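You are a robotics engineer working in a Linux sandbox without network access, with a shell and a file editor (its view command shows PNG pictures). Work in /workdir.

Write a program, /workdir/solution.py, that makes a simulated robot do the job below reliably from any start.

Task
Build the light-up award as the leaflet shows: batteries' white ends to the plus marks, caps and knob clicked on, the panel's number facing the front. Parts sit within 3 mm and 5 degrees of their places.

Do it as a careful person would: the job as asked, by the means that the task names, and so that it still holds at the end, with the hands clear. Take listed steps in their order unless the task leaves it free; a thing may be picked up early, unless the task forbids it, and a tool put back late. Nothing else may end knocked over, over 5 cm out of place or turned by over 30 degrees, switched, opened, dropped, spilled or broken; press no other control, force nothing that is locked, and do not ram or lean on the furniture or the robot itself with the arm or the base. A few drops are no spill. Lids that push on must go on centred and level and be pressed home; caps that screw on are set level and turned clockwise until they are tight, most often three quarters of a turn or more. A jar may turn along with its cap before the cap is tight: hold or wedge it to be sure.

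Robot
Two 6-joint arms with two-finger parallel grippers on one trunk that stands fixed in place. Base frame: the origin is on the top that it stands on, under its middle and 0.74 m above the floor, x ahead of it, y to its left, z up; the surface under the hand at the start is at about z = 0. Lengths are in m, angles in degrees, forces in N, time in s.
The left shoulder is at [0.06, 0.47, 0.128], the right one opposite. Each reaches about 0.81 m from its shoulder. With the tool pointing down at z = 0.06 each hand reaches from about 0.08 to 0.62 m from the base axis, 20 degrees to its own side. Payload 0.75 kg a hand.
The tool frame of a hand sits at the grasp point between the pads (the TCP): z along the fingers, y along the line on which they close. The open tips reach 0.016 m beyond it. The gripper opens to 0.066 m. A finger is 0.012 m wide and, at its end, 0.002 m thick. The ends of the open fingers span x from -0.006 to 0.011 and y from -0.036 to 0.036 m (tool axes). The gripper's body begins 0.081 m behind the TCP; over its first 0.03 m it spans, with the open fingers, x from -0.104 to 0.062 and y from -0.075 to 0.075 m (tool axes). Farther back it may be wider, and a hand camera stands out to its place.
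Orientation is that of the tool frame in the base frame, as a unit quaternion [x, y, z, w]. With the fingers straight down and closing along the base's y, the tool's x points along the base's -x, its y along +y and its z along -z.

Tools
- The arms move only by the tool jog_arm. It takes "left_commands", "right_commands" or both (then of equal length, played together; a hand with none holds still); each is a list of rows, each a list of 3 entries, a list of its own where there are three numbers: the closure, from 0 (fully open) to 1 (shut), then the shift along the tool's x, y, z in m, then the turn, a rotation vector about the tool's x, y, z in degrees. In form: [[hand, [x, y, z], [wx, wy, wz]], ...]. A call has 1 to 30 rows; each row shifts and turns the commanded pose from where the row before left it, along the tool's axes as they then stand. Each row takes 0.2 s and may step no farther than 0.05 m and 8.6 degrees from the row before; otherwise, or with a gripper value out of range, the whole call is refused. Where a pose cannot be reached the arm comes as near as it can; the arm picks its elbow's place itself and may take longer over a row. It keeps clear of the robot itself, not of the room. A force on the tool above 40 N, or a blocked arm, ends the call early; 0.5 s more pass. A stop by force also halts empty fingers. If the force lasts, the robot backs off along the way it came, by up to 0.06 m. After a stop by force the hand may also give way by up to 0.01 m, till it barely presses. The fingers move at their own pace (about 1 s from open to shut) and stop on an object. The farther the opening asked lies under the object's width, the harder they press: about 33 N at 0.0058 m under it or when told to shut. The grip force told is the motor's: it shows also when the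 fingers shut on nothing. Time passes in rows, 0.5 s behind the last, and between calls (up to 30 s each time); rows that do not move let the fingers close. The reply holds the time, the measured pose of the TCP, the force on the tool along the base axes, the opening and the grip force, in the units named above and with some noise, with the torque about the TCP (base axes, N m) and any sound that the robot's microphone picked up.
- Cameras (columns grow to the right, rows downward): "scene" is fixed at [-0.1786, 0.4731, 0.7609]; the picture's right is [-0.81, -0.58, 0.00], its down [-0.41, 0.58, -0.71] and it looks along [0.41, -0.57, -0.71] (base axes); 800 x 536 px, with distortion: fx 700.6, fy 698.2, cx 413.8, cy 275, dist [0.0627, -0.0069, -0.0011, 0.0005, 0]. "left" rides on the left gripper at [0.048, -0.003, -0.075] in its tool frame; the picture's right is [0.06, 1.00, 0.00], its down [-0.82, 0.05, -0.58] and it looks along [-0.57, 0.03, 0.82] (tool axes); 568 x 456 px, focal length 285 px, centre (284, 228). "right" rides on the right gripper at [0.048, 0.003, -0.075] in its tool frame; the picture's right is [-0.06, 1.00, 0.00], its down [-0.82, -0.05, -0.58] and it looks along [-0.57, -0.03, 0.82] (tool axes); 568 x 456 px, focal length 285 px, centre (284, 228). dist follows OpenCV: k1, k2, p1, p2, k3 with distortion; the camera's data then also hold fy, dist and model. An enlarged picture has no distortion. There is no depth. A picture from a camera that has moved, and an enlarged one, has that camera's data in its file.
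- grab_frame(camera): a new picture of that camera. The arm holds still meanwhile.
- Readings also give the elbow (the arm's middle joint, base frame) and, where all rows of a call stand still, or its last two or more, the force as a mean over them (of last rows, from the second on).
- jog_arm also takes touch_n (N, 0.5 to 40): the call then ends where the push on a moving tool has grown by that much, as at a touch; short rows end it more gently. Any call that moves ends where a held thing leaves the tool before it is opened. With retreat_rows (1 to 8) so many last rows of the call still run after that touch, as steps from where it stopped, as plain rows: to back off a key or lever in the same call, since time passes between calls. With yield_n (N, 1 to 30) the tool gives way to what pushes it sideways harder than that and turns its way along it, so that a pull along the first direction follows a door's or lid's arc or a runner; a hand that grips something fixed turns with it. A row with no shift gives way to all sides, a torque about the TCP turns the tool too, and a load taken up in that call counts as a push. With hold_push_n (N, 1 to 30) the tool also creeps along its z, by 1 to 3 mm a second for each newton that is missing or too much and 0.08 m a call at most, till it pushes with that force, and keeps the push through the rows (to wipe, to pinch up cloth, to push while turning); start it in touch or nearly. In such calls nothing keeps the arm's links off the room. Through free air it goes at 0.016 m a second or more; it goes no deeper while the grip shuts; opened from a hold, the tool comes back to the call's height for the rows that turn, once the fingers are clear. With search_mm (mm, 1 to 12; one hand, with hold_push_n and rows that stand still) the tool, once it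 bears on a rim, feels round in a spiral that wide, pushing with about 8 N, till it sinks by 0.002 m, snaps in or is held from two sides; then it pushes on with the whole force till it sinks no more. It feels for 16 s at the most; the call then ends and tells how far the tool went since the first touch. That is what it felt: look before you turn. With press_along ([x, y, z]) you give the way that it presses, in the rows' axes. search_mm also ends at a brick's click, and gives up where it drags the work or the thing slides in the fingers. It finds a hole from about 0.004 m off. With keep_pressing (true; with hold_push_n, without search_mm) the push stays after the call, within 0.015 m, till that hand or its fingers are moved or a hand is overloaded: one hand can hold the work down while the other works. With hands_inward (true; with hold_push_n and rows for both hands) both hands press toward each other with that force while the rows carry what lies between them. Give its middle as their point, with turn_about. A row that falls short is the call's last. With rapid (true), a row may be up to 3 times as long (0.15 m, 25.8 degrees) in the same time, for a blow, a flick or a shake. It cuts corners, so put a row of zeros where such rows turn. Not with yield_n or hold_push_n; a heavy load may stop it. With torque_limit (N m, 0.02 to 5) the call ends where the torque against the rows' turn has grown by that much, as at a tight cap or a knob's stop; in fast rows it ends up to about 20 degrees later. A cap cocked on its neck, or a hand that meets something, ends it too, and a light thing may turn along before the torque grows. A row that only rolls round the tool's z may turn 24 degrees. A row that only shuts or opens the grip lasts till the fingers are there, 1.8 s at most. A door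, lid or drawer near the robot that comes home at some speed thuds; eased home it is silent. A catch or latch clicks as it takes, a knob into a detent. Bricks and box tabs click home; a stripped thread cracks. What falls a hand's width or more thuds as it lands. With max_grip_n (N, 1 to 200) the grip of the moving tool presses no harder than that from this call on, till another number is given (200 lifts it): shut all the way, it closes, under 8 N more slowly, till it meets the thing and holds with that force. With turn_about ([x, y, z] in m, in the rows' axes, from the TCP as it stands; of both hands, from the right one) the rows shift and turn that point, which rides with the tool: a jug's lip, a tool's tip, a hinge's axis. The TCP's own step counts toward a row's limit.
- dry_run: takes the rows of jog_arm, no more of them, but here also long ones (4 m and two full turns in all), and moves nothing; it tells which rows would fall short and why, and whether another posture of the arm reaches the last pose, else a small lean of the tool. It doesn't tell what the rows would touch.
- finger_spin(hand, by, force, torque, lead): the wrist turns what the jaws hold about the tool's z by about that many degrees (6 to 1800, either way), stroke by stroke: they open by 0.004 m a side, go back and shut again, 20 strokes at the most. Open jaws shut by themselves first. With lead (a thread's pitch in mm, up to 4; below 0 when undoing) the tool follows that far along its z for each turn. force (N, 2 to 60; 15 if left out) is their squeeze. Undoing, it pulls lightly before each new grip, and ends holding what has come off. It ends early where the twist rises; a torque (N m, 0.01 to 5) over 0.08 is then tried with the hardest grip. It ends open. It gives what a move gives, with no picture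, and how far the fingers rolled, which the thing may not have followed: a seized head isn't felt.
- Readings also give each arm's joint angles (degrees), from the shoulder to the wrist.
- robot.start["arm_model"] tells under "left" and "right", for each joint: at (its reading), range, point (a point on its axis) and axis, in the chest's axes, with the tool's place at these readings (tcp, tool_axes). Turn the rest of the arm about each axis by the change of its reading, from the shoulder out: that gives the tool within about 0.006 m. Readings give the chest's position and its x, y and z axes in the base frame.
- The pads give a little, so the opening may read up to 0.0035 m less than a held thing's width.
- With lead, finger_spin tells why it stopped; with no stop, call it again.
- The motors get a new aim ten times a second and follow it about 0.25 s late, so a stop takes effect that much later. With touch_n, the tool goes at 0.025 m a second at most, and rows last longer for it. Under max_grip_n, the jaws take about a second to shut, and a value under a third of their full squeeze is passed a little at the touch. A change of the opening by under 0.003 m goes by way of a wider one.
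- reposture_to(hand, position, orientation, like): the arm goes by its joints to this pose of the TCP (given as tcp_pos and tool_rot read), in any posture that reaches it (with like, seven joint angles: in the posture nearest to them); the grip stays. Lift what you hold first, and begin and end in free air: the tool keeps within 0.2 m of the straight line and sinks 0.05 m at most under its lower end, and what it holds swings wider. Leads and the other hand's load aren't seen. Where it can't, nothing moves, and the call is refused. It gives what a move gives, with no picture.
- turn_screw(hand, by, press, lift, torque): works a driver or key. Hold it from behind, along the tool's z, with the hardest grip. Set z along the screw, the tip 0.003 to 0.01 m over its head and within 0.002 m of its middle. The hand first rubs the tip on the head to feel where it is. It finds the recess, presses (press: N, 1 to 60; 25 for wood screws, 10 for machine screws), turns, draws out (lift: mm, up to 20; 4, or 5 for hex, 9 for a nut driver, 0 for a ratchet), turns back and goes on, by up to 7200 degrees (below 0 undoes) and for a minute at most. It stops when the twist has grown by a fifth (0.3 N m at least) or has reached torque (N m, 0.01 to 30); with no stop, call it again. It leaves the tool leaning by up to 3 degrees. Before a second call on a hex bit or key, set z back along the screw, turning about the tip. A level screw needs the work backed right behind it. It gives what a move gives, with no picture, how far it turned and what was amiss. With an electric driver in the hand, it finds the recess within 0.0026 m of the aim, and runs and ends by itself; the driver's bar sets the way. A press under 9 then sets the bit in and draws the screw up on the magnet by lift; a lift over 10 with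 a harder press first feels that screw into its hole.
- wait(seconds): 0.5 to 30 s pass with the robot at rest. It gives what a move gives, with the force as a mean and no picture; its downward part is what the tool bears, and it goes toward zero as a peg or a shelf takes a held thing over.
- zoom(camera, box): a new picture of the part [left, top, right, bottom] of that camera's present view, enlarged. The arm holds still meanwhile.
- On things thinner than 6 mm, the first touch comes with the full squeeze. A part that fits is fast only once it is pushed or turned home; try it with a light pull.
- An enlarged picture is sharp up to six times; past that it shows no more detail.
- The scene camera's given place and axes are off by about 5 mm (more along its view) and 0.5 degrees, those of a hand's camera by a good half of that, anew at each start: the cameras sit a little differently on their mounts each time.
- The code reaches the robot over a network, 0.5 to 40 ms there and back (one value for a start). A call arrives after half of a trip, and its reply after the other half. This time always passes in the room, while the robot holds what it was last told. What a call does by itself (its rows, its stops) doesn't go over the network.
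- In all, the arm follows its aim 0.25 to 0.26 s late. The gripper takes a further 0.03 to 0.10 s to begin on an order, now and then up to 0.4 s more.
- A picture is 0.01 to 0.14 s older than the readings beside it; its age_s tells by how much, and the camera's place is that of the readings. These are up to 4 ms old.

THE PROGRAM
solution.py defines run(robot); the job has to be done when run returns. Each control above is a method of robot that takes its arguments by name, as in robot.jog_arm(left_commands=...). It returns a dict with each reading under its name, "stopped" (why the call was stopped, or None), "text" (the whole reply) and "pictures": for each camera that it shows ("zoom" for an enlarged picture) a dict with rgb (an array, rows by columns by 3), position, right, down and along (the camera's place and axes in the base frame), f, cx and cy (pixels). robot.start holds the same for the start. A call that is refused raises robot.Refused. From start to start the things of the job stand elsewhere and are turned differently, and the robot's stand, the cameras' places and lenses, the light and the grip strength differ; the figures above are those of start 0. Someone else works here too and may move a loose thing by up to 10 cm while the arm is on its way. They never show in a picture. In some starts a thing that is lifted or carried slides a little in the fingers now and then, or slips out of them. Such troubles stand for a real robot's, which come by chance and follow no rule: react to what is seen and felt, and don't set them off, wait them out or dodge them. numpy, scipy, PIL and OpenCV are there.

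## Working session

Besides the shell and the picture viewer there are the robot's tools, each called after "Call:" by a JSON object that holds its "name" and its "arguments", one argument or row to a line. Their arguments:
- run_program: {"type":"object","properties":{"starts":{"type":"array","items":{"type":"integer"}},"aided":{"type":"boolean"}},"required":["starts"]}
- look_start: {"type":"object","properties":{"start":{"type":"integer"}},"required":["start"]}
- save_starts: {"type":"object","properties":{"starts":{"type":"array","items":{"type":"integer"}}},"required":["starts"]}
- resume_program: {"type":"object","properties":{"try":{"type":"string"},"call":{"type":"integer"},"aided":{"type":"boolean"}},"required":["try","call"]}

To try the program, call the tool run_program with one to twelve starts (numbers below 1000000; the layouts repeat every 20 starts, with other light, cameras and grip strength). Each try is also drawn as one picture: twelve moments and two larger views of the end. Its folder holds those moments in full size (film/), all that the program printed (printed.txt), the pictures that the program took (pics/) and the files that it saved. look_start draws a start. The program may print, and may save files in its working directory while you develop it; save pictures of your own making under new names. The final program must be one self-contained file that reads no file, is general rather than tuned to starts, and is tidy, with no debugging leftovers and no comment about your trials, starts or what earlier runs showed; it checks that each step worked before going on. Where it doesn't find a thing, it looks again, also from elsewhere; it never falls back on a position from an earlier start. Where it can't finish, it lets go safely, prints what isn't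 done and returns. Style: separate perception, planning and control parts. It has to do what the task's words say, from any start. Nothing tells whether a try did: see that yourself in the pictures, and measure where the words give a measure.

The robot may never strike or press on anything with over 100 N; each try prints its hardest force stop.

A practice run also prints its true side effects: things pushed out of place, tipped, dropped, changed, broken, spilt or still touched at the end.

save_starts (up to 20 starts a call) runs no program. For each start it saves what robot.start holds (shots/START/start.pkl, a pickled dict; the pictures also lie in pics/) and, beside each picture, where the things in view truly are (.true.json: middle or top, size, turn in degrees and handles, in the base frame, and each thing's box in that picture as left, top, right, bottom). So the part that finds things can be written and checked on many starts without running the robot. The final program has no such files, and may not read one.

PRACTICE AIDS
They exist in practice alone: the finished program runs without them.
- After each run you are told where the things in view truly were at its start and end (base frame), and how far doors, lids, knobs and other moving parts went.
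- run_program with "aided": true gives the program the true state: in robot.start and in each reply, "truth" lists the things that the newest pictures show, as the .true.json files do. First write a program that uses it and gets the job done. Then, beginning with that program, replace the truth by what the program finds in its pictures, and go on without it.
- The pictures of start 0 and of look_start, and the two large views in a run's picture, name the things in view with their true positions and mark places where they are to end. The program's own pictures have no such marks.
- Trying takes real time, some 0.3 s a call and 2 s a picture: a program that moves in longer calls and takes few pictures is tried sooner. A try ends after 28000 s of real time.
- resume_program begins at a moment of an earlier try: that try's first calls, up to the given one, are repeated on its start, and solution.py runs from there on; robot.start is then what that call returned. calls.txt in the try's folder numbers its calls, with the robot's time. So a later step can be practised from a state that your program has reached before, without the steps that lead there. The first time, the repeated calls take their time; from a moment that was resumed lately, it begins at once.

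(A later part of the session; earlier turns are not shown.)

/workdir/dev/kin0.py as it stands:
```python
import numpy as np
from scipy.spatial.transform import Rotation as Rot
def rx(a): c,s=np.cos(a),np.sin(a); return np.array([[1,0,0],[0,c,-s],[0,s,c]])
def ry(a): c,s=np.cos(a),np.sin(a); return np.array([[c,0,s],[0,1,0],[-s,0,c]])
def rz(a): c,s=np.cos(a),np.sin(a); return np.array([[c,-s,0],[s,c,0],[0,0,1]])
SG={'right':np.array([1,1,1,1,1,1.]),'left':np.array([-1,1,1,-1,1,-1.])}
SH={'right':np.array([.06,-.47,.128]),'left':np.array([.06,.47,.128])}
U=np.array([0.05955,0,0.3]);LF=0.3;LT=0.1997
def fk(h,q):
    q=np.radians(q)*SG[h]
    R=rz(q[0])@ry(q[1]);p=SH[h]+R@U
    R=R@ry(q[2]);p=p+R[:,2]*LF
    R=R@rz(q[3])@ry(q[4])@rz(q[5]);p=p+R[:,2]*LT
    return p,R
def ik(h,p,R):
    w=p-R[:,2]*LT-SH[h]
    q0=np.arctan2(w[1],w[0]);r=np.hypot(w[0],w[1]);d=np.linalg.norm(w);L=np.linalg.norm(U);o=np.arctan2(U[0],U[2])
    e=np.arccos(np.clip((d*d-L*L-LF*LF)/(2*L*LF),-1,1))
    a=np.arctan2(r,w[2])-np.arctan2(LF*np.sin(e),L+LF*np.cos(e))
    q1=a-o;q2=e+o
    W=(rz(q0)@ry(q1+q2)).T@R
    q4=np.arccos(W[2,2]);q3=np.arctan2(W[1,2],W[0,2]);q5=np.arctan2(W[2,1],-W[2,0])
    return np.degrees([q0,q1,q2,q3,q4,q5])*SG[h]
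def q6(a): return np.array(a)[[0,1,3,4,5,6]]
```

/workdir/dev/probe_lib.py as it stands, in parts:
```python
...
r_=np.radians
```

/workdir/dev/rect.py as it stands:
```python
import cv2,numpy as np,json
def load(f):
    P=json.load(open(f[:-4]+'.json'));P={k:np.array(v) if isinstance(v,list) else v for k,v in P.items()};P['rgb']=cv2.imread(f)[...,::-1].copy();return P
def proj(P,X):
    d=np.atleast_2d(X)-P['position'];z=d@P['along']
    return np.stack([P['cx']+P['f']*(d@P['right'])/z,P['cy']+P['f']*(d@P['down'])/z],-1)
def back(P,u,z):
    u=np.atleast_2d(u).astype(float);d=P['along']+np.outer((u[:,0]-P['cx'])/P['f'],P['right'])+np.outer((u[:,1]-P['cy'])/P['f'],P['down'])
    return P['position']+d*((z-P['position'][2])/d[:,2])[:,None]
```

View /workdir/a.png

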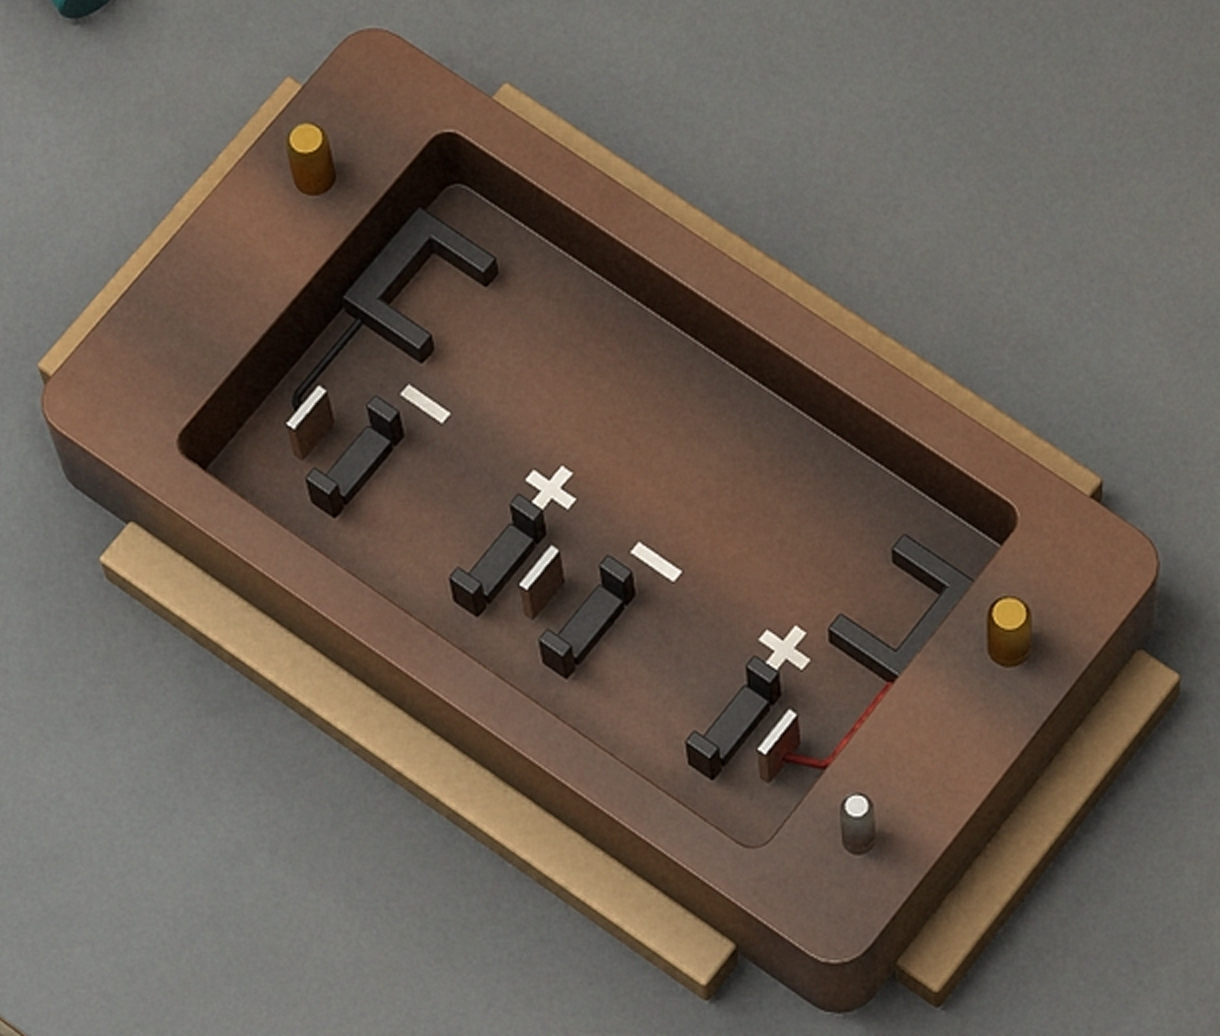

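```bash
cd /workdir/dev; python3 - <<'E'
from rect import *
np.set_printoptions(precision=1,suppress=True,linewidth=200)
P=load('../runs/002_start13/pics/011_zoom.png');B=np.array([.307,.1,.015])
def b(u,z): return (back(P,(np.array(u,float)+[200,40])/2,z/1e3+.015)-B)[:,:2]*1e3
def h(top,bot,zb):
    p=b([bot],zb)[0]; zs=np.arange(zb,zb+40,.1); return zs[np.argmin([np.linalg.norm(b([top],z)[0]-p) for z in zs])]
print('body h',h([825,961],[833,1011],0),h([44,410],[66,475],0))
print('floor depth',h([450,131],[460,184],5)-5)
print('post',h([306,137],[315,180],26),h([1010,612],[1008,650],26),h([856,805],[858,843],26))
print('brk',h([490,270],[492,286],5),'cheek',h([565,657],[568,677],5),'plate',h([530,590],[532,617],5),'fence',h([708,985],[710,1001],0))
for n,u,z in [('outer far',[[480,88],[1090,494]],26),('outer near',[[130,486],[750,926]],26),('left',[[300,85],[80,348]],26),('right',[[1130,620],[900,905]],26),
 ('cav far',[[520,174],[980,480]],26),('cav near',[[250,500],[700,818]],26),('cav l',[[400,178],[220,390]],26),('cav r',[[990,565],[800,805]],26),
 ('posts',[[306,137],[1010,612],[856,805]],44),('minus',[[425,404],[656,562]],5),('plus',[[551,487],[784,648]],5),('minus c',[[400,397],[410,385],[451,412],[441,423]],5),
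 ('brkL',[[420,209],[497,260],[487,272],[432,237],[378,299],[433,336],[422,348],[343,298]],10),('brkR',[[891,546],[901,535],[947,585],[895,650],[838,614],[828,627],[893,668]],10),
 ('cheeks',[[320,481],[380,408],[464,579],[526,507],[555,645],[616,570],[701,744],[762,669]],14),('cheek',[[539,643],[547,632],[573,648],[565,659]],14),
 ('plates',[[306,408],[539,568],[778,732]],16),('plate',[[519,585],[552,546],[559,551],[527,590]],16),
 ('fence near',[[100,558],[130,521],[738,948],[708,985]],8),('fence far',[[505,82],[1103,482]],8),('fence l',[[38,366],[289,77]],8),('fence r',[[897,963],[938,989],[1180,676],[1143,650]],8)]:
    print(n,b(u,z).round(1).tolist())
P=load('../runs/002_start13/pics/012_zoom.png')
cv2.imwrite('../a.png',cv2.resize(P['rgb'][...,::-1],None,fx=2,fy=2,interpolation=cv2.INTER_CUBIC)[0:1000,0:1400])
E
```

```text
body h 28.0 30.200000000000003
floor depth 22.79999999999992
post 44.10000000000026 44.30000000000026 45.50000000000028
brk 12.099999999999975 cheek 14.999999999999964 plate 17.999999999999954 fence 9.0
outer far [[51.7, 65.1], [51.8, -77.6]]
outer near [[-51.4, 66.5], [-52.5, -77.5]]
left [[32.0, 93.1], [-35.2, 91.8]]
right [[35.7, -98.1], [-33.5, -96.8]]
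cav far [[41.8, 47.7], [42.1, -59.5]]
cav near [[-40.6, 46.8], [-41.4, -57.9]]
cav l [[27.8, 65.5], [-26.5, 65.3]]
cav r [[29.4, -71.0], [-28.7, -70.9]]
posts [[18.0, 78.2], [18.0, -83.7], [-28.0, -83.3]]
minus [[0.2, 39.9], [0.2, -15.1]]
plus [[0.7, 10.2], [0.4, -44.8]]
minus c [[-1.5, 44.7], [1.6, 44.7], [1.8, 34.9], [-1.1, 35.1]]
brkL [[30.2, 64.3], [30.4, 45.8], [27.3, 45.7], [26.9, 58.8], [10.6, 59.0], [10.6, 45.8], [7.5, 45.9], [6.8, 64.5]]
brkR [[27.1, -50.0], [30.0, -50.1], [26.9, -63.1], [10.7, -63.0], [10.2, -50.1], [7.1, -50.2], [7.6, -64.8]]
cheeks [[-26.5, 43.0], [-8.2, 43.2], [-26.3, 9.0], [-8.0, 8.7], [-26.8, -12.7], [-8.2, -12.6], [-26.5, -46.2], [-8.1, -46.4]]
cheek [[-28.2, -10.0], [-25.6, -9.9], [-25.3, -15.7], [-27.9, -15.9]]
plates [[-17.0, 53.7], [-16.9, -1.5], [-16.9, -56.7]]
plate [[-21.8, -0.6], [-12.0, -0.7], [-12.0, -2.4], [-21.7, -2.4]]
fence near [[-61.3, 68.5], [-52.2, 68.7], [-52.4, -74.0], [-61.3, -73.9]]
fence far [[62.1, 68.6], [61.7, -73.9]]
fence l [[-37.8, 103.0], [38.3, 103.1]]
fence r [[-37.7, -99.0], [-37.3, -108.0], [38.3, -108.2], [38.5, -99.6]]
```

```bash
cd /workdir/dev; cat > s00_head.py <<'E'
"""Builds the light-up award: LED bar, batteries, cover, caps, knob, panel.

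The arms' readings are only roughly true, so every grasp and every insertion is steered by the hand's own camera,
in which 3-D edge models of the part and of its seat are fitted.

Sections: geometry, the kit and the hand (models), perception, planning, control, the job.
Units are metres and radians; the drawings of the parts are given in millimetres.
"""
import itertools
import math

import cv2
import numpy as np
from scipy.spatial.transform import Rotation

MM = 0.001
DEG = math.pi / 180


# ======================================================================================================================
# Geometry
# ======================================================================================================================

X_AXIS, Y_AXIS, Z_AXIS = np.eye(3)


def turn(vector):
    """Rotation matrix of a rotation vector."""
    return cv2.Rodrigues(np.asarray(vector, float))[0]


def turn_vector(rotation):
    return Rotation.from_matrix(rotation).as_rotvec()


def rot_x(angle):
    return turn(X_AXIS * angle)


def rot_y(angle):
    return turn(Y_AXIS * angle)


def rot_z(angle):
    return turn(Z_AXIS * angle)


def pose(position=(0, 0, 0), rotation=None):
    result = np.eye(4)
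    result[:3, 3] = position
    if rotation is not None:
        result[:3, :3] = rotation
    return result


def inverse(frame):
    return pose(-frame[:3, :3].T @ frame[:3, 3], frame[:3, :3].T)


def apply(frame, points):
    return np.asarray(points, float) @ frame[:3, :3].T + frame[:3, 3]


def shifted(frame, offset):
    """The frame moved by an offset given in its parent's axes."""
    return pose(frame[:3, 3] + offset, frame[:3, :3])


def raised(frame, height):
    return shifted(frame, Z_AXIS * height)


def stepped(frame, step):
    """The frame shifted and turned by six numbers, in its own axes."""
    return frame @ pose(step[:3], turn(step[3:]))


def step_between(first, second):
    between = inverse(first) @ second
    return np.r_[between[:3, 3], turn_vector(between[:3, :3])]


def blend(first, second, share):
    return stepped(first, step_between(first, second) * share)


def unit(vector):
    vector = np.asarray(vector, float)
    return vector / np.maximum(np.linalg.norm(vector, axis=-1, keepdims=True), 1e-12)


def heading(vector):
    return math.atan2(vector[1], vector[0])


def wrapped(angle):
    return (angle + math.pi) % (2 * math.pi) - math.pi


def angle_between(first, second):
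    return math.acos(np.clip(unit(first) @ unit(second), -1, 1))


def turn_onto(first, second):
    """The least rotation that takes one direction onto another."""
    return turn(unit(np.cross(first, second)) * angle_between(first, second))


def rectangle(x0, x1, y0, y1):
    return np.array([[x0, y0], [x1, y0], [x1, y1], [x0, y1]], float)


def circle(x, y, radius, sides=24):
    angles = np.arange(sides) * 2 * math.pi / sides
    return np.c_[x + radius * np.cos(angles), y + radius * np.sin(angles)]


def rounded(x0, x1, y0, y1, radius):
    centres = rectangle(x0 + radius, x1 - radius, y0 + radius, y1 - radius)
    quarter = np.linspace(0, math.pi / 2, 6)
    return np.vstack([centre + radius * np.c_[np.cos(quarter + start), np.sin(quarter + start)]
                      for centre, start in zip(centres, np.array([2, 3, 0, 1]) * math.pi / 2)])


class Solid:
    """A convex body, kept as the planes that bound it."""

    def __init__(self, corners):
        self.corners = np.asarray(corners, float)
        planes = ConvexHull(self.corners).equations
        self.planes = planes[np.unique(planes.round(6), axis=0, return_index=True)[1]]

    def gap(self, points):
        """A lower bound of each point's distance from the body; negative inside it."""
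        return (points @ self.planes[:, :3].T + self.planes[:, 3]).max(axis=-1)

    def hides(self, eye, points, margin):
        """Which points are hidden from the eye by the body grown by the margin."""
        at_eye = self.planes[:, :3] @ eye + self.planes[:, 3] - margin
        rate = (points - eye) @ self.planes[:, :3].T
        rate[np.abs(rate) < 1e-12] = 1e-12
        crossing = -at_eye / rate
        enters = np.where(rate < 0, crossing, 0).max(axis=1)
        leaves = np.where(rate > 0, crossing, 1).min(axis=1)
        return np.maximum(enters, 0) < np.minimum(leaves, 1)


class Shape:
    """A thing's drawing: the edges that pictures show of it, and the solids that hide them or are in the way."""

    def __init__(self, spacing=2.0):
        self.spacing = spacing
        self.edges = np.zeros((0, 14))      # point, tangent, the two faces' normals, outline only, weight
        self.solids = []

    def edge(self, start, end, normals, outline_only=False, weight=1.0):
        start, end = np.asarray(start, float), np.asarray(end, float)
        length = np.linalg.norm(end - start)
        count = max(1, round(length / self.spacing))
        points = start + np.outer((np.arange(count) + 0.5) / count, end - start)
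        rest = np.r_[unit(end - start), normals[0], normals[1], outline_only,
                     weight * min(1.0, length / count / self.spacing)]
        self.edges = np.vstack([self.edges, np.c_[points * MM, np.tile(rest, (count, 1))]])

    def ring(self, outline, z, facing=1, pocket=False, weight=1.0, frame=np.eye(3)):
        """The edge between a level face (facing up or down) and the wall along a counter-clockwise outline."""
        for start, end in zip(outline, np.roll(outline, -1, axis=0)):
            wall = unit([end[1] - start[1], start[0] - end[0], 0]) * (-1 if pocket else 1)
            self.edge(frame @ [*start, z], frame @ [*end, z], (frame @ wall, frame @ Z_AXIS * facing), weight=weight)

    def uprights(self, outline, z0, z1, weight=1.0, frame=np.eye(3)):
        sides = np.roll(outline, -1, axis=0) - outline
        walls = unit(np.c_[sides[:, 1], -sides[:, 0], np.zeros(len(sides))]) @ frame.T
        for corner, before, after in zip(outline, np.roll(walls, 1, axis=0), walls):
            self.edge(frame @ [*corner, z0], frame @ [*corner, z1], (before, after), before @ after > 0.7, weight)

    def solid(self, outline, z0, z1, frame=np.eye(3)):
        self.solids.append(Solid([frame @ [x, y, z] * MM for x, y in outline for z in (z0, z1)]))

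    def prism(self, outline, z0, z1, weight=1.0, foot=1.0, frame=np.eye(3)):
        self.ring(outline, z1, weight=weight, frame=frame)
        if foot:
            self.ring(outline, z0, facing=-1, weight=weight * foot, frame=frame)
        self.uprights(outline, z0, z1, weight, frame)
        self.solid(outline, z0, z1, frame)

    def corners(self):
        return np.vstack([solid.corners for solid in self.solids])

    def seen_edges(self, eye):
        """The rows of the edges that show from a point in the shape's own frame."""
        to_eye = eye - self.edges[:, :3]
        first = (to_eye * self.edges[:, 6:9]).sum(axis=1) > 0
        second = (to_eye * self.edges[:, 9:12]).sum(axis=1) > 0
        edges = self.edges[np.where(self.edges[:, 12] > 0, first != second, first | second)]
        for solid in self.solids:
            edges = edges[~solid.hides(eye, edges[:, :3], -0.15 * MM)]
        return edges
E
sed -i 's/^from scipy.spatial.transform import Rotation/from scipy.spatial import ConvexHull\nfrom scipy.spatial.transform import Rotation/' s00_head.py
cat > s20_fit.py <<'E'


# ======================================================================================================================
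# Perception: pictures, and fitting a shape's edges to them
# ======================================================================================================================

class View:
    """A picture without distortion, and the pose of its camera (x right, y down, z along the view)."""

    def __init__(self, rgb, camera, focal, centre, valid=None):
        self.rgb, self.camera, self.focal, self.centre = rgb, camera, focal, np.asarray(centre, float)
        self.size = np.array(rgb.shape[1::-1])
        self.valid = np.ones(rgb.shape[:2], bool) if valid is None else valid
        self.tones = cv2.GaussianBlur(np.log(rgb.astype(np.float32) + 25), (0, 0), 0.7)

    @classmethod
    def of(cls, picture, camera=None):
        if camera is None:
            camera = camera_pose(picture)
        rgb, centre = picture['rgb'], np.array([picture['cx'], picture['cy']]) - PIXEL_MIDDLE
        if picture.get('dist') is not None:
            lens = np.array([[picture['f'], 0, centre[0]], [0, picture.get('fy', picture['f']), centre[1]], [0, 0, 1]])
            square = lens.copy()
            square[1, 1] = picture['f']
            rgb = cv2.undistort(rgb, lens, np.asarray(picture['dist'], float), None, square)
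        return cls(rgb, camera, picture['f'], centre)

    @property
    def eye(self):
        return self.camera[:3, 3]

    def project(self, points):
        local = apply(inverse(self.camera), points)
        return self.centre + self.focal * local[..., :2] / np.maximum(local[..., 2:], 1e-4)

    def rays(self, pixels):
        flat = (np.asarray(pixels, float) - self.centre) / self.focal
        return unit(np.concatenate([flat, np.ones_like(flat[..., :1])], axis=-1)) @ self.camera[:3, :3].T

    def on_level(self, pixels, height):
        rays = self.rays(pixels)
        return self.eye + rays * (height - self.eye[2]) / np.minimum(rays[..., 2:], -1e-3)

    def shows(self, pixels, border=2):
        inside = ((pixels >= border) & (pixels <= self.size - 1 - border)).all(axis=-1)
        column, row = np.moveaxis(np.clip(pixels, 0, self.size - 1).round().astype(int), -1, 0)
        return inside & self.valid[row, column]

    def sample(self, pixels, image=None):
        pixels = np.asarray(pixels, np.float32)
        grid = pixels.reshape(-1, pixels.shape[-2], 2)
        found = cv2.remap(self.tones if image is None else image, grid, None, cv2.INTER_LINEAR,
                          borderMode=cv2.BORDER_REPLICATE)
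        return found.reshape(pixels.shape[:-1] + (-1,))

    def aimed_at(self, point, pixel_size, half):
        """The picture as a camera at the same place would take it, looking straight at a point."""
        ray = point - self.eye
        camera = pose(self.eye, turn_onto(self.camera[:3, 2], ray) @ self.camera[:3, :3])
        focal = np.linalg.norm(ray) / pixel_size
        grid = np.moveaxis(np.mgrid[-half:half + 1, -half:half + 1][::-1], 0, -1) / focal
        pixels = self.project(apply(camera, np.concatenate([grid, np.ones_like(grid[..., :1])], axis=-1)))
        shrink = self.focal / focal
        source = cv2.GaussianBlur(self.rgb, (0, 0), 0.4 * shrink) if shrink > 1.5 else self.rgb
        return View(self.sample(pixels, source), camera, focal, (half, half), self.shows(pixels, 1))


PIXEL_MIDDLE = 0.5


def camera_pose(picture):
    axes = np.c_[picture['right'], picture['down'], picture['along']]
    return pose(picture['position'], Rotation.from_matrix(axes).as_matrix())


class EdgeSamples:
    """Points on the edges of a placed shape that a view should show, with their pixels and image normals."""

    def __init__(self, view, shape, place, blockers=(), apart=0.0):
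        edges = shape.seen_edges(apply(inverse(place), view.eye))
        for other, other_place in blockers:
            local = inverse(other_place)
            eye, points = apply(local, view.eye), apply(local @ place, edges[:, :3])
            hidden = np.zeros(len(edges), bool)
            for solid in other.solids:
                hidden |= solid.hides(eye, points, 0.3 * MM)
            edges = edges[~hidden]
        pixels = view.project(apply(place, edges[:, :3]))
        along = view.project(apply(place, edges[:, :3] + 0.1 * MM * edges[:, 3:6])) - pixels
        keep = np.flatnonzero(view.shows(pixels, 3))
        if apart:
            keep = keep[np.unique((pixels[keep] / apart).round(), axis=0, return_index=True)[1]]
        self.points, self.pixels, self.weights = edges[keep, :3], pixels[keep], edges[keep, 13]
        self.along = unit(along[keep])
        self.across = self.along[:, ::-1] * [1, -1]

    def find_edges(self, view, reach):
        """For each point: how far across the edge the picture's best edge lies (pixels), and its contrast."""
        offsets = np.arange(-reach - 2, reach + 3)
        profile = sum(view.sample((self.pixels + side * self.along)[:, None] + offsets[:, None] * self.across[:, None])
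                      for side in (-1.5, 0, 1.5)) / 3
        slope = np.linalg.norm(profile[:, 2:] - profile[:, :-2], axis=2)
        before, middle, after = slope[:, :-2], slope[:, 1:-1], slope[:, 2:]
        peaks = (middle >= before) & (middle > after) & (middle > FAINT_EDGE)
        merit = peaks * np.sqrt(np.minimum(middle, 0.6)) * np.exp(-(offsets[2:-2] / reach) ** 2)
        best = np.arange(len(merit)), merit.argmax(axis=1)
        fine = (before[best] - after[best]) / np.minimum(2 * (before[best] - 2 * middle[best] + after[best]), -1e-6)
        return offsets[2:-2][best[1]] + np.clip(fine, -0.5, 0.5), middle[best] * peaks[best]


FAINT_EDGE = 0.06


class Fit:
    """A fitted pose, the share of the shape's edges that were found there, and how well they pin the pose down."""

    def __init__(self, place, support, count, information):
        self.place, self.support, self.count, self.information = place, support, count, information

    def spread(self):
        return np.sqrt(np.diag(np.linalg.inv(self.information)))


def looseness(shift, tilt):
    """The information matrix of a guess that is good to so many metres and radians, along its own axes."""
    return np.diag(1 / np.r_[np.broadcast_to(shift, 3), np.broadcast_to(tilt, 3)] ** 2)


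def edge_rates(view, samples, place):
    """How many pixels each sample moves across its edge for a unit step of the shape, in its own axes."""
    to_camera = inverse(view.camera) @ place
    local = apply(to_camera, samples.points)
    depthward = -(samples.across * local[:, :2]).sum(axis=1) / local[:, 2]
    by_shift = (np.c_[samples.across, depthward] * view.focal / local[:, 2:]) @ to_camera[:3, :3]
    return np.c_[by_shift, np.cross(samples.points, by_shift)]


def fit_shape(views, shape, start, belief, trust, blockers=(), reaches=(6, 4, 3, 2, 2)):
    """Moves a shape from its start until its edges lie on those of the views, held softly to a believed pose."""
    place, information, found, expected = start, trust, 0.0, 0.0
    for reach in reaches:
        rates, misses, weights, expected = [np.zeros((0, 6))], [[]], [[]], 0.0
        for view in views:
            samples = EdgeSamples(view, shape, place, blockers)
            if len(samples.points):
                miss, contrast = samples.find_edges(view, reach)
                rates.append(edge_rates(view, samples, place))
                misses.append(miss)
                weights.append(samples.weights * np.minimum(contrast / (3 * FAINT_EDGE), 1))
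                expected += samples.weights.sum()
        rates, misses, weights = np.vstack(rates), np.concatenate(misses), np.concatenate(weights)
        to_belief, step = step_between(place, belief), np.zeros(6)
        for _ in range(4):
            robust = weights / (1 + ((misses - rates @ step) / (0.4 * reach)) ** 2) ** 2
            scaled = rates * (robust / (0.5 + 0.25 * reach) ** 2)[:, None]
            information = trust + scaled.T @ rates
            step = np.linalg.solve(information, trust @ to_belief + scaled.T @ misses)
        place = stepped(place, step)
        found = weights[np.abs(misses - rates @ step) < 1.2].sum()
    return Fit(place, found / max(expected, 1.0), expected, information)


def search_shape(view, shape, guesses, reach, pixel_size, blockers=(), keep=3):
    """Slides each guessed pose over the picture, up to a reach in metres; gives the best poses with their scores."""
    corners = apply(guesses[0], shape.corners())
    middle = corners.mean(axis=0)
    slide = int(reach / pixel_size)
    half = slide + int(1.15 * np.linalg.norm(corners - middle, axis=1).max() / pixel_size) + 4
    crop = view.aimed_at(middle, pixel_size, half)
    slopes = [cv2.Sobel(crop.tones, -1, *order, scale=0.25) for order in ((1, 0), (0, 1))]
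    total = np.sqrt((slopes[0] ** 2 + slopes[1] ** 2).sum(axis=2)) + 1e-6
    usable = cv2.erode(crop.valid.astype(np.uint8), np.ones((5, 5), np.uint8)) > 0
    answers = []
    for angle in np.arange(8) * math.pi / 8:
        slope = np.linalg.norm(slopes[0] * math.cos(angle) + slopes[1] * math.sin(angle), axis=2)
        answer = cv2.GaussianBlur((slope / total) ** 8 * total ** 2 / (total ** 2 + 0.15 ** 2), (0, 0), 0.9)
        answers.append(np.pad(np.where(usable, answer, 0.1).astype(np.float32), slide))
    crop.valid = np.ones_like(crop.valid)
    results = []
    for guess in guesses:
        samples = EdgeSamples(crop, shape, guess, blockers, apart=2.0)
        bins = (np.arctan2(samples.across[:, 1], samples.across[:, 0]) * 8 / math.pi).round().astype(int) % 8
        score = np.zeros((2 * slide + 1,) * 2, np.float32)
        for (column, row), index in zip(samples.pixels.round().astype(int), bins):
            score += answers[index][row:row + 2 * slide + 1, column:column + 2 * slide + 1]
        score /= max(len(bins), 10)
        for _ in range(2):
            row, column = np.unravel_index(score.argmax(), score.shape)
            swing = turn_onto(crop.camera[:3, 2], crop.rays(crop.centre + [column - slide, row - slide]))
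            results.append((float(score[row, column]), pose(view.eye, swing) @ pose(-view.eye) @ guess))
            cv2.circle(score, (int(column), int(row)), 4, 0, -1)
    return sorted(results, key=lambda result: -result[0])[:keep]
E
cat > bm.py <<'E'
exec(open('/workdir/dev/s00_head.py').read());exec(open('/workdir/dev/s20_fit.py').read())
import pickle
np.set_printoptions(precision=2,suppress=True,linewidth=200)
P0=dict(H=29,rad=8,cx=41,cy=68,cr=4,fl=6,px=18,py=80,pr=4,pt=45,ptr=3.4,sx=-28,sr=3,st=45,str_=2.4,mx=0,m1=42.5,m2=12.5,ml=5,mw=1.5,
  bi=8,bo=11.5,b0=48,b1=61,b2=66,bh=12,ax=-17,ci=8,co=11,c1=44.5,c2=10.5,cw=3,ch=15,ply=55,plw=1,pll=5,plh=18,fi=52,fo=61,fl1=71,fy0=96,fy1=105,fl2=38,fh=9)
def base_shape(p,fence=True):
    class N: pass
    n=N();n.__dict__.update(p);s=Shape(2.5)
    o=rounded(-51,51,-95,95,n.rad);s.ring(o,n.H);s.ring(o,0,-1,weight=.5);s.uprights(o,0,n.H)
    c=rounded(-n.cx,n.cx,-n.cy,n.cy,n.cr);s.ring(c,n.H,pocket=True);s.ring(c,n.fl,pocket=True,weight=.5)
    for g in(-1,1):
        s.solid(rectangle(g*n.cx,g*51,-88,88),0,n.H);s.solid(rectangle(-44,44,g*n.cy,g*95),0,n.H);s.solid(rectangle(-51,51,g*n.cy,g*88),0,n.H)
    s.solid(rectangle(-45,45,-90,90),0,n.fl)
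    for x,y,r,t,tr in((n.px,n.py,n.pr,n.pt,n.ptr),(n.px,-n.py,n.pr,n.pt,n.ptr),(n.sx,-n.py,n.sr,n.st,n.str_)):
        s.ring(circle(x,y,tr,16),t,weight=2);s.uprights(circle(x,y,r),n.H,t-1);s.solid(circle(x,y,r,8),n.H,t-1);s.ring(circle(x,y,r,16),n.H,-1)
    for y in(n.m1,-n.m2): s.ring(rectangle(n.mx-n.mw,n.mx+n.mw,y-n.ml,y+n.ml),n.fl,weight=2)
    for y in(n.m2,-n.m1):
        w,l=n.mw,n.ml;q=[(w,w),(w,l),(-w,l)];pts=[]
        for k in range(4): pts+=[rot_z(k*math.pi/2)[:2,:2]@v+[n.mx,y] for v in q]
        s.ring(np.array(pts),n.fl,weight=2)
    for g in(-1,1):
        u=np.array([(n.bo,n.b0),(n.bo,n.b2),(-n.bo,n.b2),(-n.bo,n.b0),(-n.bi,n.b0),(-n.bi,n.b1),(n.bi,n.b1),(n.bi,n.b0)])*g+[n.px,0]
        s.ring(u,n.bh);s.ring(u,n.fl,-1,weight=.5)
        for e in(-1,1): s.solid(rectangle(n.px+e*n.bi,n.px+e*n.bo,g*n.b0,g*n.b2),n.fl,n.bh)
        s.solid(rectangle(n.px-n.bo,n.px+n.bo,g*n.b1,g*n.b2),n.fl,n.bh)
        for y in(g*n.c1,g*n.c2):
            s.prism(rectangle(n.ax+n.ci,n.ax+n.co,y-n.cw,y+n.cw),n.fl,n.ch,foot=.5);s.prism(rectangle(n.ax-n.co,n.ax-n.ci,y-n.cw,y+n.cw),n.fl,n.ch,foot=.5)
    for y in(-n.ply,0,n.ply): s.prism(rectangle(n.ax-n.pll,n.ax+n.pll,y-n.plw,y+n.plw),n.fl,n.plh,foot=0)
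    if fence:
        s.prism(rectangle(n.fi,n.fo,-n.fl1,n.fl1),0,n.fh,weight=.5);s.prism(rectangle(-n.fo,-n.fi,-n.fl1,n.fl1),0,n.fh,weight=.5)
        s.prism(rectangle(-n.fl2,n.fl2,n.fy0,n.fy1),0,n.fh,weight=.5);s.prism(rectangle(-n.fl2,n.fl2,-n.fy1,-n.fy0),0,n.fh,weight=.5)
    return s
def overlay(view,items,blockers=(),scale=1):
    im=cv2.resize(view.rgb[...,::-1],None,fx=scale,fy=scale,interpolation=cv2.INTER_CUBIC)
    for k,(sh,pl) in enumerate(items):
        s=EdgeSamples(view,sh,pl,blockers)
        for u in s.pixels: cv2.circle(im,tuple((((u+.5)*scale-.5)*16).round().astype(int).tolist()),12,[(0,255,0),(255,0,255),(255,255,0),(0,0,255)][k%4],-1,cv2.LINE_AA,4)
    return im
def fingermask(v):
    m=(cv2.GaussianBlur(v.rgb,(0,0),1).max(2)<75).astype(np.uint8);m=cv2.morphologyEx(m,cv2.MORPH_OPEN,np.ones((5,5)))
    n,l,st,_=cv2.connectedComponentsWithStats(m);o=np.zeros_like(m)
    for i in range(1,n):
        if st[i,4]>2500 and st[i,1]+st[i,3]>=m.shape[0]-1: o[l==i]=1
    v.valid=cv2.dilate(o,np.ones((7,7)))==0
E
cat > t1.py <<'E'
from bm import *
import time
S=base_shape(P0);B=pose([.257,0,.015]);out=[];ims=[]
for st in(3,5):
  log,sz=pickle.load(open(f'../runs/004_start{st}/log.pkl','rb'))
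  for e in log:
    v=View.of(e['pic']);fingermask(v);t=time.time()
    ray=unit(B[:3,3]-v.eye)
    gs=[pose(B[:3,3]+ray*d,turn(ray*a*DEG)) for a in(0,-3,3,-6,6) for d in(0,-.008,.008)]
    res=search_shape(v,S,gs,0.035,0.001);t1=time.time()
    fits=[fit_shape([v],S,r[1],B,looseness(.03,.1),reaches=(8,6,4,3,2,2)) for r in res]
    f=max(fits,key=lambda f:f.support)
    cam=B@inverse(f.place)@v.camera;er=step_between(v.camera,cam)
    print(st,e['h'],e['tag'],'%.2f'%res[0][0],['%.2f'%g.support for g in fits],(cam[:3,3]-v.eye)*1e3,v.camera[:3,:3]@er[3:]/DEG,'%.2f %.2f'%(t1-t,time.time()-t1))
    out.append((st,e,f.place))
pickle.dump(out,open('fits.pkl','wb'))
E
python3 t1.py
```

```text
3 left 0 0.26 ['0.40', '0.39', '0.38'] [5.26 5.62 0.04] [-3.67  3.53 -1.76] 0.20 0.14
3 left 1 0.26 ['0.54', '0.54', '0.54'] [5.48 5.35 5.11] [-3.74  4.15 -1.13] 0.19 0.14
3 left 2 0.46 ['0.76', '0.76', '0.76'] [-1.83  1.98  6.6 ] [-3.54  1.21 -1.08] 0.20 0.15
3 left 3 0.20 ['0.29', '0.30', '0.28'] [ 8.69  1.38 -3.15] [-2.98  4.21 -1.71] 0.19 0.14
3 left 4 0.23 ['0.80', '0.67', '0.80'] [ 3.9   0.4  10.82] [-2.66  3.25 -0.98] 0.19 0.12
3 left 5 0.24 ['0.93', '0.79', '0.68'] [5.33 1.66 2.75] [-3.27  3.57 -1.16] 0.19 0.13
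3 left 6 0.15 ['0.93', '0.83', '0.93'] [  3.46 -34.19   4.41] [ 5.94  2.88 -0.51] 0.19 0.12
3 left 7 0.22 ['0.86', '0.85', '0.86'] [3.6  3.06 2.56] [-3.42  3.37 -1.25] 0.18 0.12
3 left 8 0.15 ['0.87', '0.78', '0.90'] [-14.02   3.95   9.59] [-3.58 -1.59 -0.9 ] 0.19 0.12
3 left 9 0.16 ['0.85', '0.84', '0.85'] [-8.06  4.26 12.66] [-3.33 -0.57 -0.82] 0.19 0.13
3 left 10 0.16 ['0.83', '0.84', '0.84'] [-8.54  3.95 12.55] [-3.26 -0.69 -0.82] 0.19 0.12
3 left 11 0.17 ['0.84', '0.84', '0.84'] [ 8.34  4.79 10.98] [-3.51  3.04 -1.21] 0.18 0.12
3 left 12 0.25 ['0.86', '0.87', '0.87'] [0.18 3.03 9.37] [-2.83 -0.09 -0.1 ] 0.18 0.12
3 left 13 0.13 ['0.79', '0.78', '0.77'] [-5.02 -5.9  17.43] [-2.44 -1.86 -1.98] 0.19 0.12
3 left 14 0.20 ['0.91', '0.91', '0.94'] [3.48 3.36 3.83] [-4.01  2.45 -0.77] 0.18 0.12
3 left 15 0.17 ['0.87', '0.86', '0.86'] [ -7.28 -19.18  -8.74] [ 0.8   2.89 -1.71] 0.21 0.13
3 right 0 0.47 ['0.79', '0.78', '0.77'] [-1.75  0.61  4.32] [ 1.94  1.16 -0.69] 0.19 0.15
3 right 1 0.19 ['0.66', '0.68', '0.69'] [-4.07  4.85  4.25] [ 0.98  0.72 -1.17] 0.17 0.12
3 right 2 0.47 ['0.77', '0.76', '0.76'] [-3.68  5.26  5.62] [ 0.58  0.14 -1.25] 0.18 0.14
3 right 3 0.44 ['0.76', '0.76', '0.76'] [-5.79  4.89  3.64] [ 1.11  0.51 -0.97] 0.20 0.14
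3 right 4 0.38 ['0.75', '0.74', '0.71'] [-6.72  3.77  3.58] [ 0.62  0.16 -1.2 ] 0.19 0.14
3 right 5 0.20 ['0.63', '0.62', '0.65'] [-1.51  7.46  4.13] [ 0.3   0.51 -1.54] 0.19 0.13
3 right 6 0.36 ['0.81', '0.81', '0.81'] [ 1.72 -1.09  4.18] [ 1.13  2.66 -1.  ] 0.19 0.14
3 right 7 0.21 ['0.70', '0.70', '0.70'] [2.99 7.18 4.69] [ 0.5   1.17 -1.54] 0.20 0.14
3 right 8 0.36 ['0.76', '0.76', '0.76'] [-1.75 -2.44  2.51] [ 0.97  1.15 -1.14] 0.20 0.14
3 right 9 0.22 ['0.66', '0.69', '0.69'] [2.82 2.09 5.27] [ 1.58  0.03 -1.52] 0.20 0.13
3 right 10 0.21 ['0.69', '0.66', '0.69'] [1.86 2.78 5.12] [ 1.39 -0.14 -1.28] 0.19 0.13
3 right 11 0.22 ['0.70', '0.71', '0.66'] [2.43 2.03 5.29] [ 1.57 -0.18 -1.39] 0.18 0.12
3 right 12 0.24 ['0.76', '0.76', '0.75'] [-4.84  3.81  3.03] [ 1.07 -1.56 -0.76] 0.18 0.12
3 right 13 0.20 ['0.78', '0.78', '0.55'] [2.8  4.47 3.65] [ 1.37  0.18 -0.87] 0.18 0.12
3 right 14 0.21 ['0.77', '0.76', '0.57'] [3.77 4.73 3.77] [ 1.41  0.59 -0.92] 0.18 0.12
3 right 15 0.24 ['0.74', '0.73', '0.73'] [ 0.24 -0.59  4.37] [ 1.2  -0.67 -0.51] 0.18 0.12
5 left 0 0.30 ['0.50', '0.51', '0.50'] [8.98 3.33 5.55] [-1.15  3.25 -0.03] 0.19 0.13
5 left 1 0.25 ['0.59', '0.59', '0.59'] [ 5.28 -0.73 13.57] [0.16 3.18 0.45] 0.19 0.13
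5 left 2 0.44 ['0.79', '0.79', '0.75'] [5.01 3.62 1.11] [-2.02  2.09  0.04] 0.20 0.15
5 left 3 0.24 ['0.41', '0.40', '0.45'] [ 9.64  1.6  -0.17] [-1.21  3.24 -0.11] 0.19 0.13
5 left 4 0.19 ['0.84', '0.85', '0.85'] [11.42 -0.78 12.51] [-0.27  3.8  -0.17] 0.19 0.12
5 left 5 0.23 ['0.92', '0.92', '0.65'] [1.31 3.52 9.31] [-1.33  1.27  0.28] 0.19 0.13
5 left 6 0.11 ['1.00', '0.89', '0.89'] [  3.   -30.91  21.21] [7.11 1.1  0.59] 0.20 0.12
5 left 7 0.23 ['0.87', '0.87', '0.84'] [4.79 0.74 6.21] [-0.66  2.54  0.02] 0.19 0.13
5 left 8 0.13 ['0.92', '0.93', '0.92'] [-4.07  0.88  3.83] [-0.91 -0.61 -0.9 ] 0.19 0.12
5 left 9 0.16 ['0.86', '0.86', '0.86'] [-0.51  2.96 12.4 ] [-0.44 -0.49  0.37] 0.19 0.12
5 left 10 0.15 ['0.86', '0.86', '0.86'] [-0.47  2.45 12.68] [-0.3  -0.55  0.15] 0.19 0.12
5 left 11 0.16 ['0.86', '0.86', '0.86'] [-3.35  2.37 12.95] [-0.1  -1.09  0.57] 0.19 0.12
5 left 12 0.23 ['0.89', '0.89', '0.89'] [7.23 1.42 6.1 ] [-0.51  1.49  0.05] 0.19 0.13
5 left 13 0.12 ['0.92', '0.92', '0.92'] [ 6.35  1.14 -5.59] [-1.29  3.72  0.33] 0.20 0.12
5 left 14 0.27 ['0.71', '0.76', '0.76'] [ 2.6  -2.05 11.77] [-0.23  1.   -0.15] 0.19 0.14
5 left 15 0.15 ['0.99', '0.77', '0.99'] [5.52 8.08 6.69] [-2.59  0.97 -0.3 ] 0.20 0.13
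5 right 0 0.43 ['0.81', '0.81', '0.56'] [ 4.76  5.88 -4.11] [-1.88 -2.67  2.37] 0.18 0.14
5 right 1 0.35 ['0.78', '0.58', '0.79'] [ 1.51  2.13 -4.07] [-1.4  -3.17  3.46] 0.17 0.13
5 right 2 0.44 ['0.77', '0.77', '0.56'] [-6.24  2.91 -7.73] [-0.79 -3.77  1.2 ] 0.18 0.14
5 right 3 0.38 ['0.76', '0.48', '0.46'] [-0.02  1.92 -2.84] [-1.12 -4.08  3.55] 0.19 0.14
5 right 4 0.22 ['0.80', '0.80', '0.52'] [ 0.75  2.82 -3.41] [-1.1  -3.95  3.19] 0.18 0.12
5 right 5 0.22 ['0.64', '0.50', '0.66'] [ 4.14 -2.31 -6.83] [ 0.12 -1.19  3.96] 0.19 0.12
5 right 6 0.21 ['0.72', '0.80', '0.81'] [-6.15  4.39 -4.01] [-1.12 -6.5   3.03] 0.18 0.13
5 right 7 0.19 ['0.72', '0.69', '0.72'] [ 2.17  3.48 -6.04] [-1.86 -1.46  3.79] 0.19 0.12
5 right 8 0.37 ['0.78', '0.78', '0.56'] [ 3.57  5.81 -1.01] [-0.87 -3.24  3.18] 0.18 0.14
5 right 9 0.38 ['0.76', '0.76', '0.57'] [-5.2   6.94 -1.13] [-1.6  -3.84  3.65] 0.18 0.14
5 right 10 0.38 ['0.75', '0.75', '0.55'] [-5.12  7.09 -1.02] [-1.59 -3.83  3.69] 0.18 0.13
5 right 11 0.38 ['0.75', '0.75', '0.48'] [-5.21  7.38 -1.13] [-1.68 -3.87  3.75] 0.17 0.14
5 right 12 0.35 ['0.80', '0.81', '0.77'] [-8.91  8.59 -0.56] [-1.67 -4.83  4.49] 0.18 0.13
5 right 13 0.19 ['0.81', '0.56', '0.41'] [-5.8   7.43  1.12] [-1.41 -3.75  3.31] 0.18 0.12
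5 right 14 0.18 ['0.82', '0.58', '0.51'] [-5.42  7.34  1.02] [-1.38 -3.57  3.23] 0.18 0.12
5 right 15 0.21 ['0.69', '0.70', '0.68'] [-5.95  5.28 11.07] [ 0.68 -3.67  1.83] 0.18 0.13
```

```bash
cd /workdir/dev; cat > t2.py <<'E'
from bm import *
S=base_shape(P0);out=pickle.load(open('fits.pkl','rb'));ims=[]
for i in (0,2,6,16,17,20):
    st,e,pl=out[i];v=View.of(e['pic']);fingermask(v);ims.append(overlay(v,[(S,pl)]))
cv2.imwrite('../a.png',np.vstack([np.hstack(ims[:3]),np.hstack(ims[3:])]))
E
python3 t2.py
```

```text
(no output)
```

View /workdir/a.png

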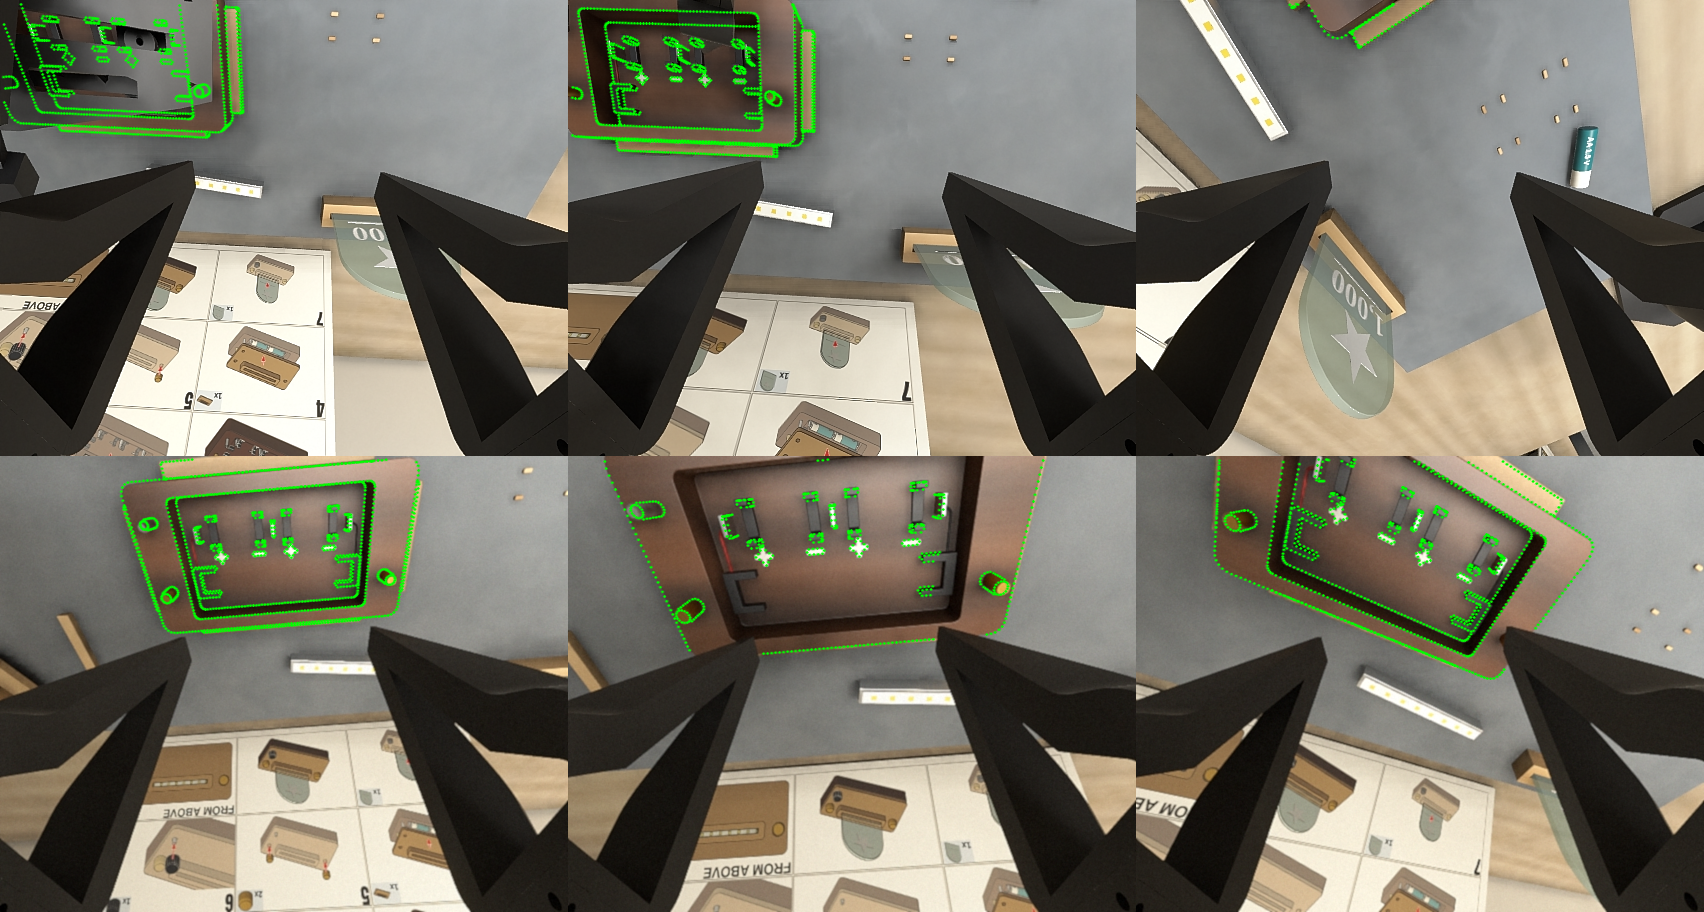

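```bash
cd /workdir/dev; python3 - <<'E'
from kin0 import *
import pickle
np.set_printoptions(precision=1,suppress=True,linewidth=200)
log,sz=pickle.load(open('../runs/004_start3/log.pkl','rb'))
for e in log[16:]+log[:4]:
    h=e['h'];r=e['read'];q=q6(r[h+'_joint angles'])
    print(h,e['tag'],e['cp']*1e3,(np.array(r[h+'_tcp_pos'])-e['cp'])*1e3,q,q-ik(h,e['cp'],e['cR']))
print(set(k for e in log for k in e['read']))
for e in log[16:]: print(e['tag'],[(k,v) for k,v in e['read'].items() if 'short' in k or 'reach' in k or 'not' in k])
E
```

```text
right 0 [266.8   0.  181.7] [-0.2 -2.   5.6] [66.2 32.9 49.5 -0.2 97.3 66.2] [-0.1 -0.7  0.1 -0.2  0.3 -0.1]
right 1 [279.    0.  112.7] [ 0.7 -0.7  9.8] [65.  33.9 60.3 -0.2 85.2 65.1] [-0.  -0.8 -0.4 -0.2  0.6  0.1]
right 2 [311.2   0.  150.1] [ 1.1 -1.   5.6] [ 55.7  55.6  15.7  18.6 118.1  62.8] [-0.1 -2.   2.5 -0.4 -1.4 -0.9]
right 3 [248.9   0.  162.4] [  2.4   1.2 -11.9] [71.6 30.3 61.6 -9.5 86.8 71.7] [-0.2  2.  -1.   0.   0.8 -0.5]
right 4 [273.    9.2 132.4] [-0.7 -0.1  5.3] [66.2 35.4 54.8 -0.2 89.4 36.2] [ 0.2 -0.6  0.1 -0.2  0.1  0.2]
right 5 [286.7 -17.1 127.8] [ -0.1   0.7 -12.6] [59.6 33.1 63.6  9.9 85.1 88.4] [ 0.1  1.8 -0.6 -0.1  0.4 -0.1]
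right 6 [266.2  16.  132.4] [ 0.1 -2.6  4.1] [66.9 36.4 53.1  0.  90.7  7.5] [-0.1 -0.6  0.1 -0.   0.7  0.5]
right 7 [274.1 -29.7 127.8] [ -0.8   0.5 -10.9] [ 60.8  25.5  75.8   8.6  75.5 118.8] [ 0.2  1.6 -0.6 -0.3  0.8  0.2]
right 8 [257.   18.5 132.4] [1.4 0.  4.2] [ 67.9  36.8  52.5   0.   90.8 -21.8] [-0.1  0.2 -1.1 -0.   1.   0.2]
right 9 [257.  -18.5 132.4] [ -1.    7.4 -12.3] [  67.    31.4   65.    -0.4   85.3 -174.9] [   0.6    3.2   -2.9   -0.4    1.4 -331.3]
right 10 [275.5 -23.9 129.3] [-19.5  12.6  -8.9] [  67.    31.2   65.3   -0.4   85.  -175.3] [   5.7   11.5  -18.1   -8.3   21.1 -234. ]
right 11 [298.8  21.9 121.6] [-43.8 -33.8  -1.9] [  66.7   30.4   66.7    0.5   83.7 -175.4] [   4.9  -32.1   55.5   -7.3  -42.5 -242.7]
right 12 [319.2   0.  110.8] [-90.  -26.2   0.7] [  75.8   17.8   90.8  -18.4   60.9 -164.4] [  23.2  -46.2   79.6  -46.   -60.  -228. ]
right 13 [282.4   0.   93. ] [-36.2   1.2   6.5] [  72.9   46.9   43.5  -11.9  105.5 -172.1] [   8.2   11.2  -19.3  -11.9   24.  -236.8]
right 14 [242.8  11.9 132.4] [  3.6 -10.4 -32.3] [  72.9   47.1   43.1  -11.9  105.7 -175. ] [   3.7   13.5  -15.7  -11.9   18.1 -104.2]
right 15 [266.8   0.  181.7] [-18.9  20.4 -63. ] [  73.3   59.4   15.8  -13.3  120.5 -108.4] [   7.    25.8  -33.6  -13.3   23.5 -174.7]
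left 0 [266.8  -0.  181.7] [ 22.8 155.5  37.9] [53.9  6.  84.2 -0.1 90.2 53.9] [-12.4 -27.6  34.8  -0.1  -6.8 -12.4]
left 1 [279.    0.  112.7] [ 23.  150.2  44. ] [53.   8.8 92.5 -0.1 78.1 53.1] [-12.  -25.9  31.8  -0.1  -6.5 -11.9]
left 2 [311.2   0.  150.1] [ 24.1 151.8  38.7] [ 43.   22.1  69.2  13.5 103.1  44.3] [-12.8 -35.5  56.   -5.5 -16.4 -19.4]
left 3 [248.9   0.  162.4] [ 42.6 149.8  27.9] [55.1  7.1 88.3 -1.9 84.6 55.1] [-16.7 -21.2  25.7   7.6  -1.4 -17.1]
{'time', 'right_tool_rot', 'stopped', 'chest position', 'right_width', 'left_width', 'right_elbow', 'left_tcp_pos', 'right_mean force', 'left_ft_torque', 'right_ft_torque', "left joints allow a turn about the tool's z of", 'right_tcp_pos', 'left_tool_rot', 'left_gripper_force', 'right_gripper_force', 'left_elbow', 'right_force', 'right_joint angles', 'left hand out of reach, approached as far as the arm can', 'chest axes', 'left_joint angles', 'left_mean force', "right joints allow a turn about the tool's z of", 'right hand out of reach, approached as far as the arm can', 'left_force'}
0 []
1 []
2 []
3 []
4 []
5 []
6 []
7 []
8 []
9 [('right hand out of reach, approached as far as the arm can', 'row 20 (row 20: joint 6 at its end (1 is at the shoulder); short by 0.002 m and 4.0 degrees)')]
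10 [('right hand out of reach, approached as far as the arm can', 'row 1 (row 1: joint 6 at its end (1 is at the shoulder); short by 0.003 m and 7.0 degrees)')]
11 [('right hand out of reach, approached as far as the arm can', 'row 1 (row 1: joint 6 at its end (1 is at the shoulder); short by 0.009 m and 5.0 degrees)')]
12 []
13 []
14 [('right hand out of reach, approached as far as the arm can', 'row 1 (row 1: joint 6 at its end (1 is at the shoulder); short by 0.002 m and 5.0 degrees)')]
15 [('right hand out of reach, approached as far as the arm can', 'row 10 (row 10: the arm is stretched; short by 0.004 m and 8.0 degrees)')]
```

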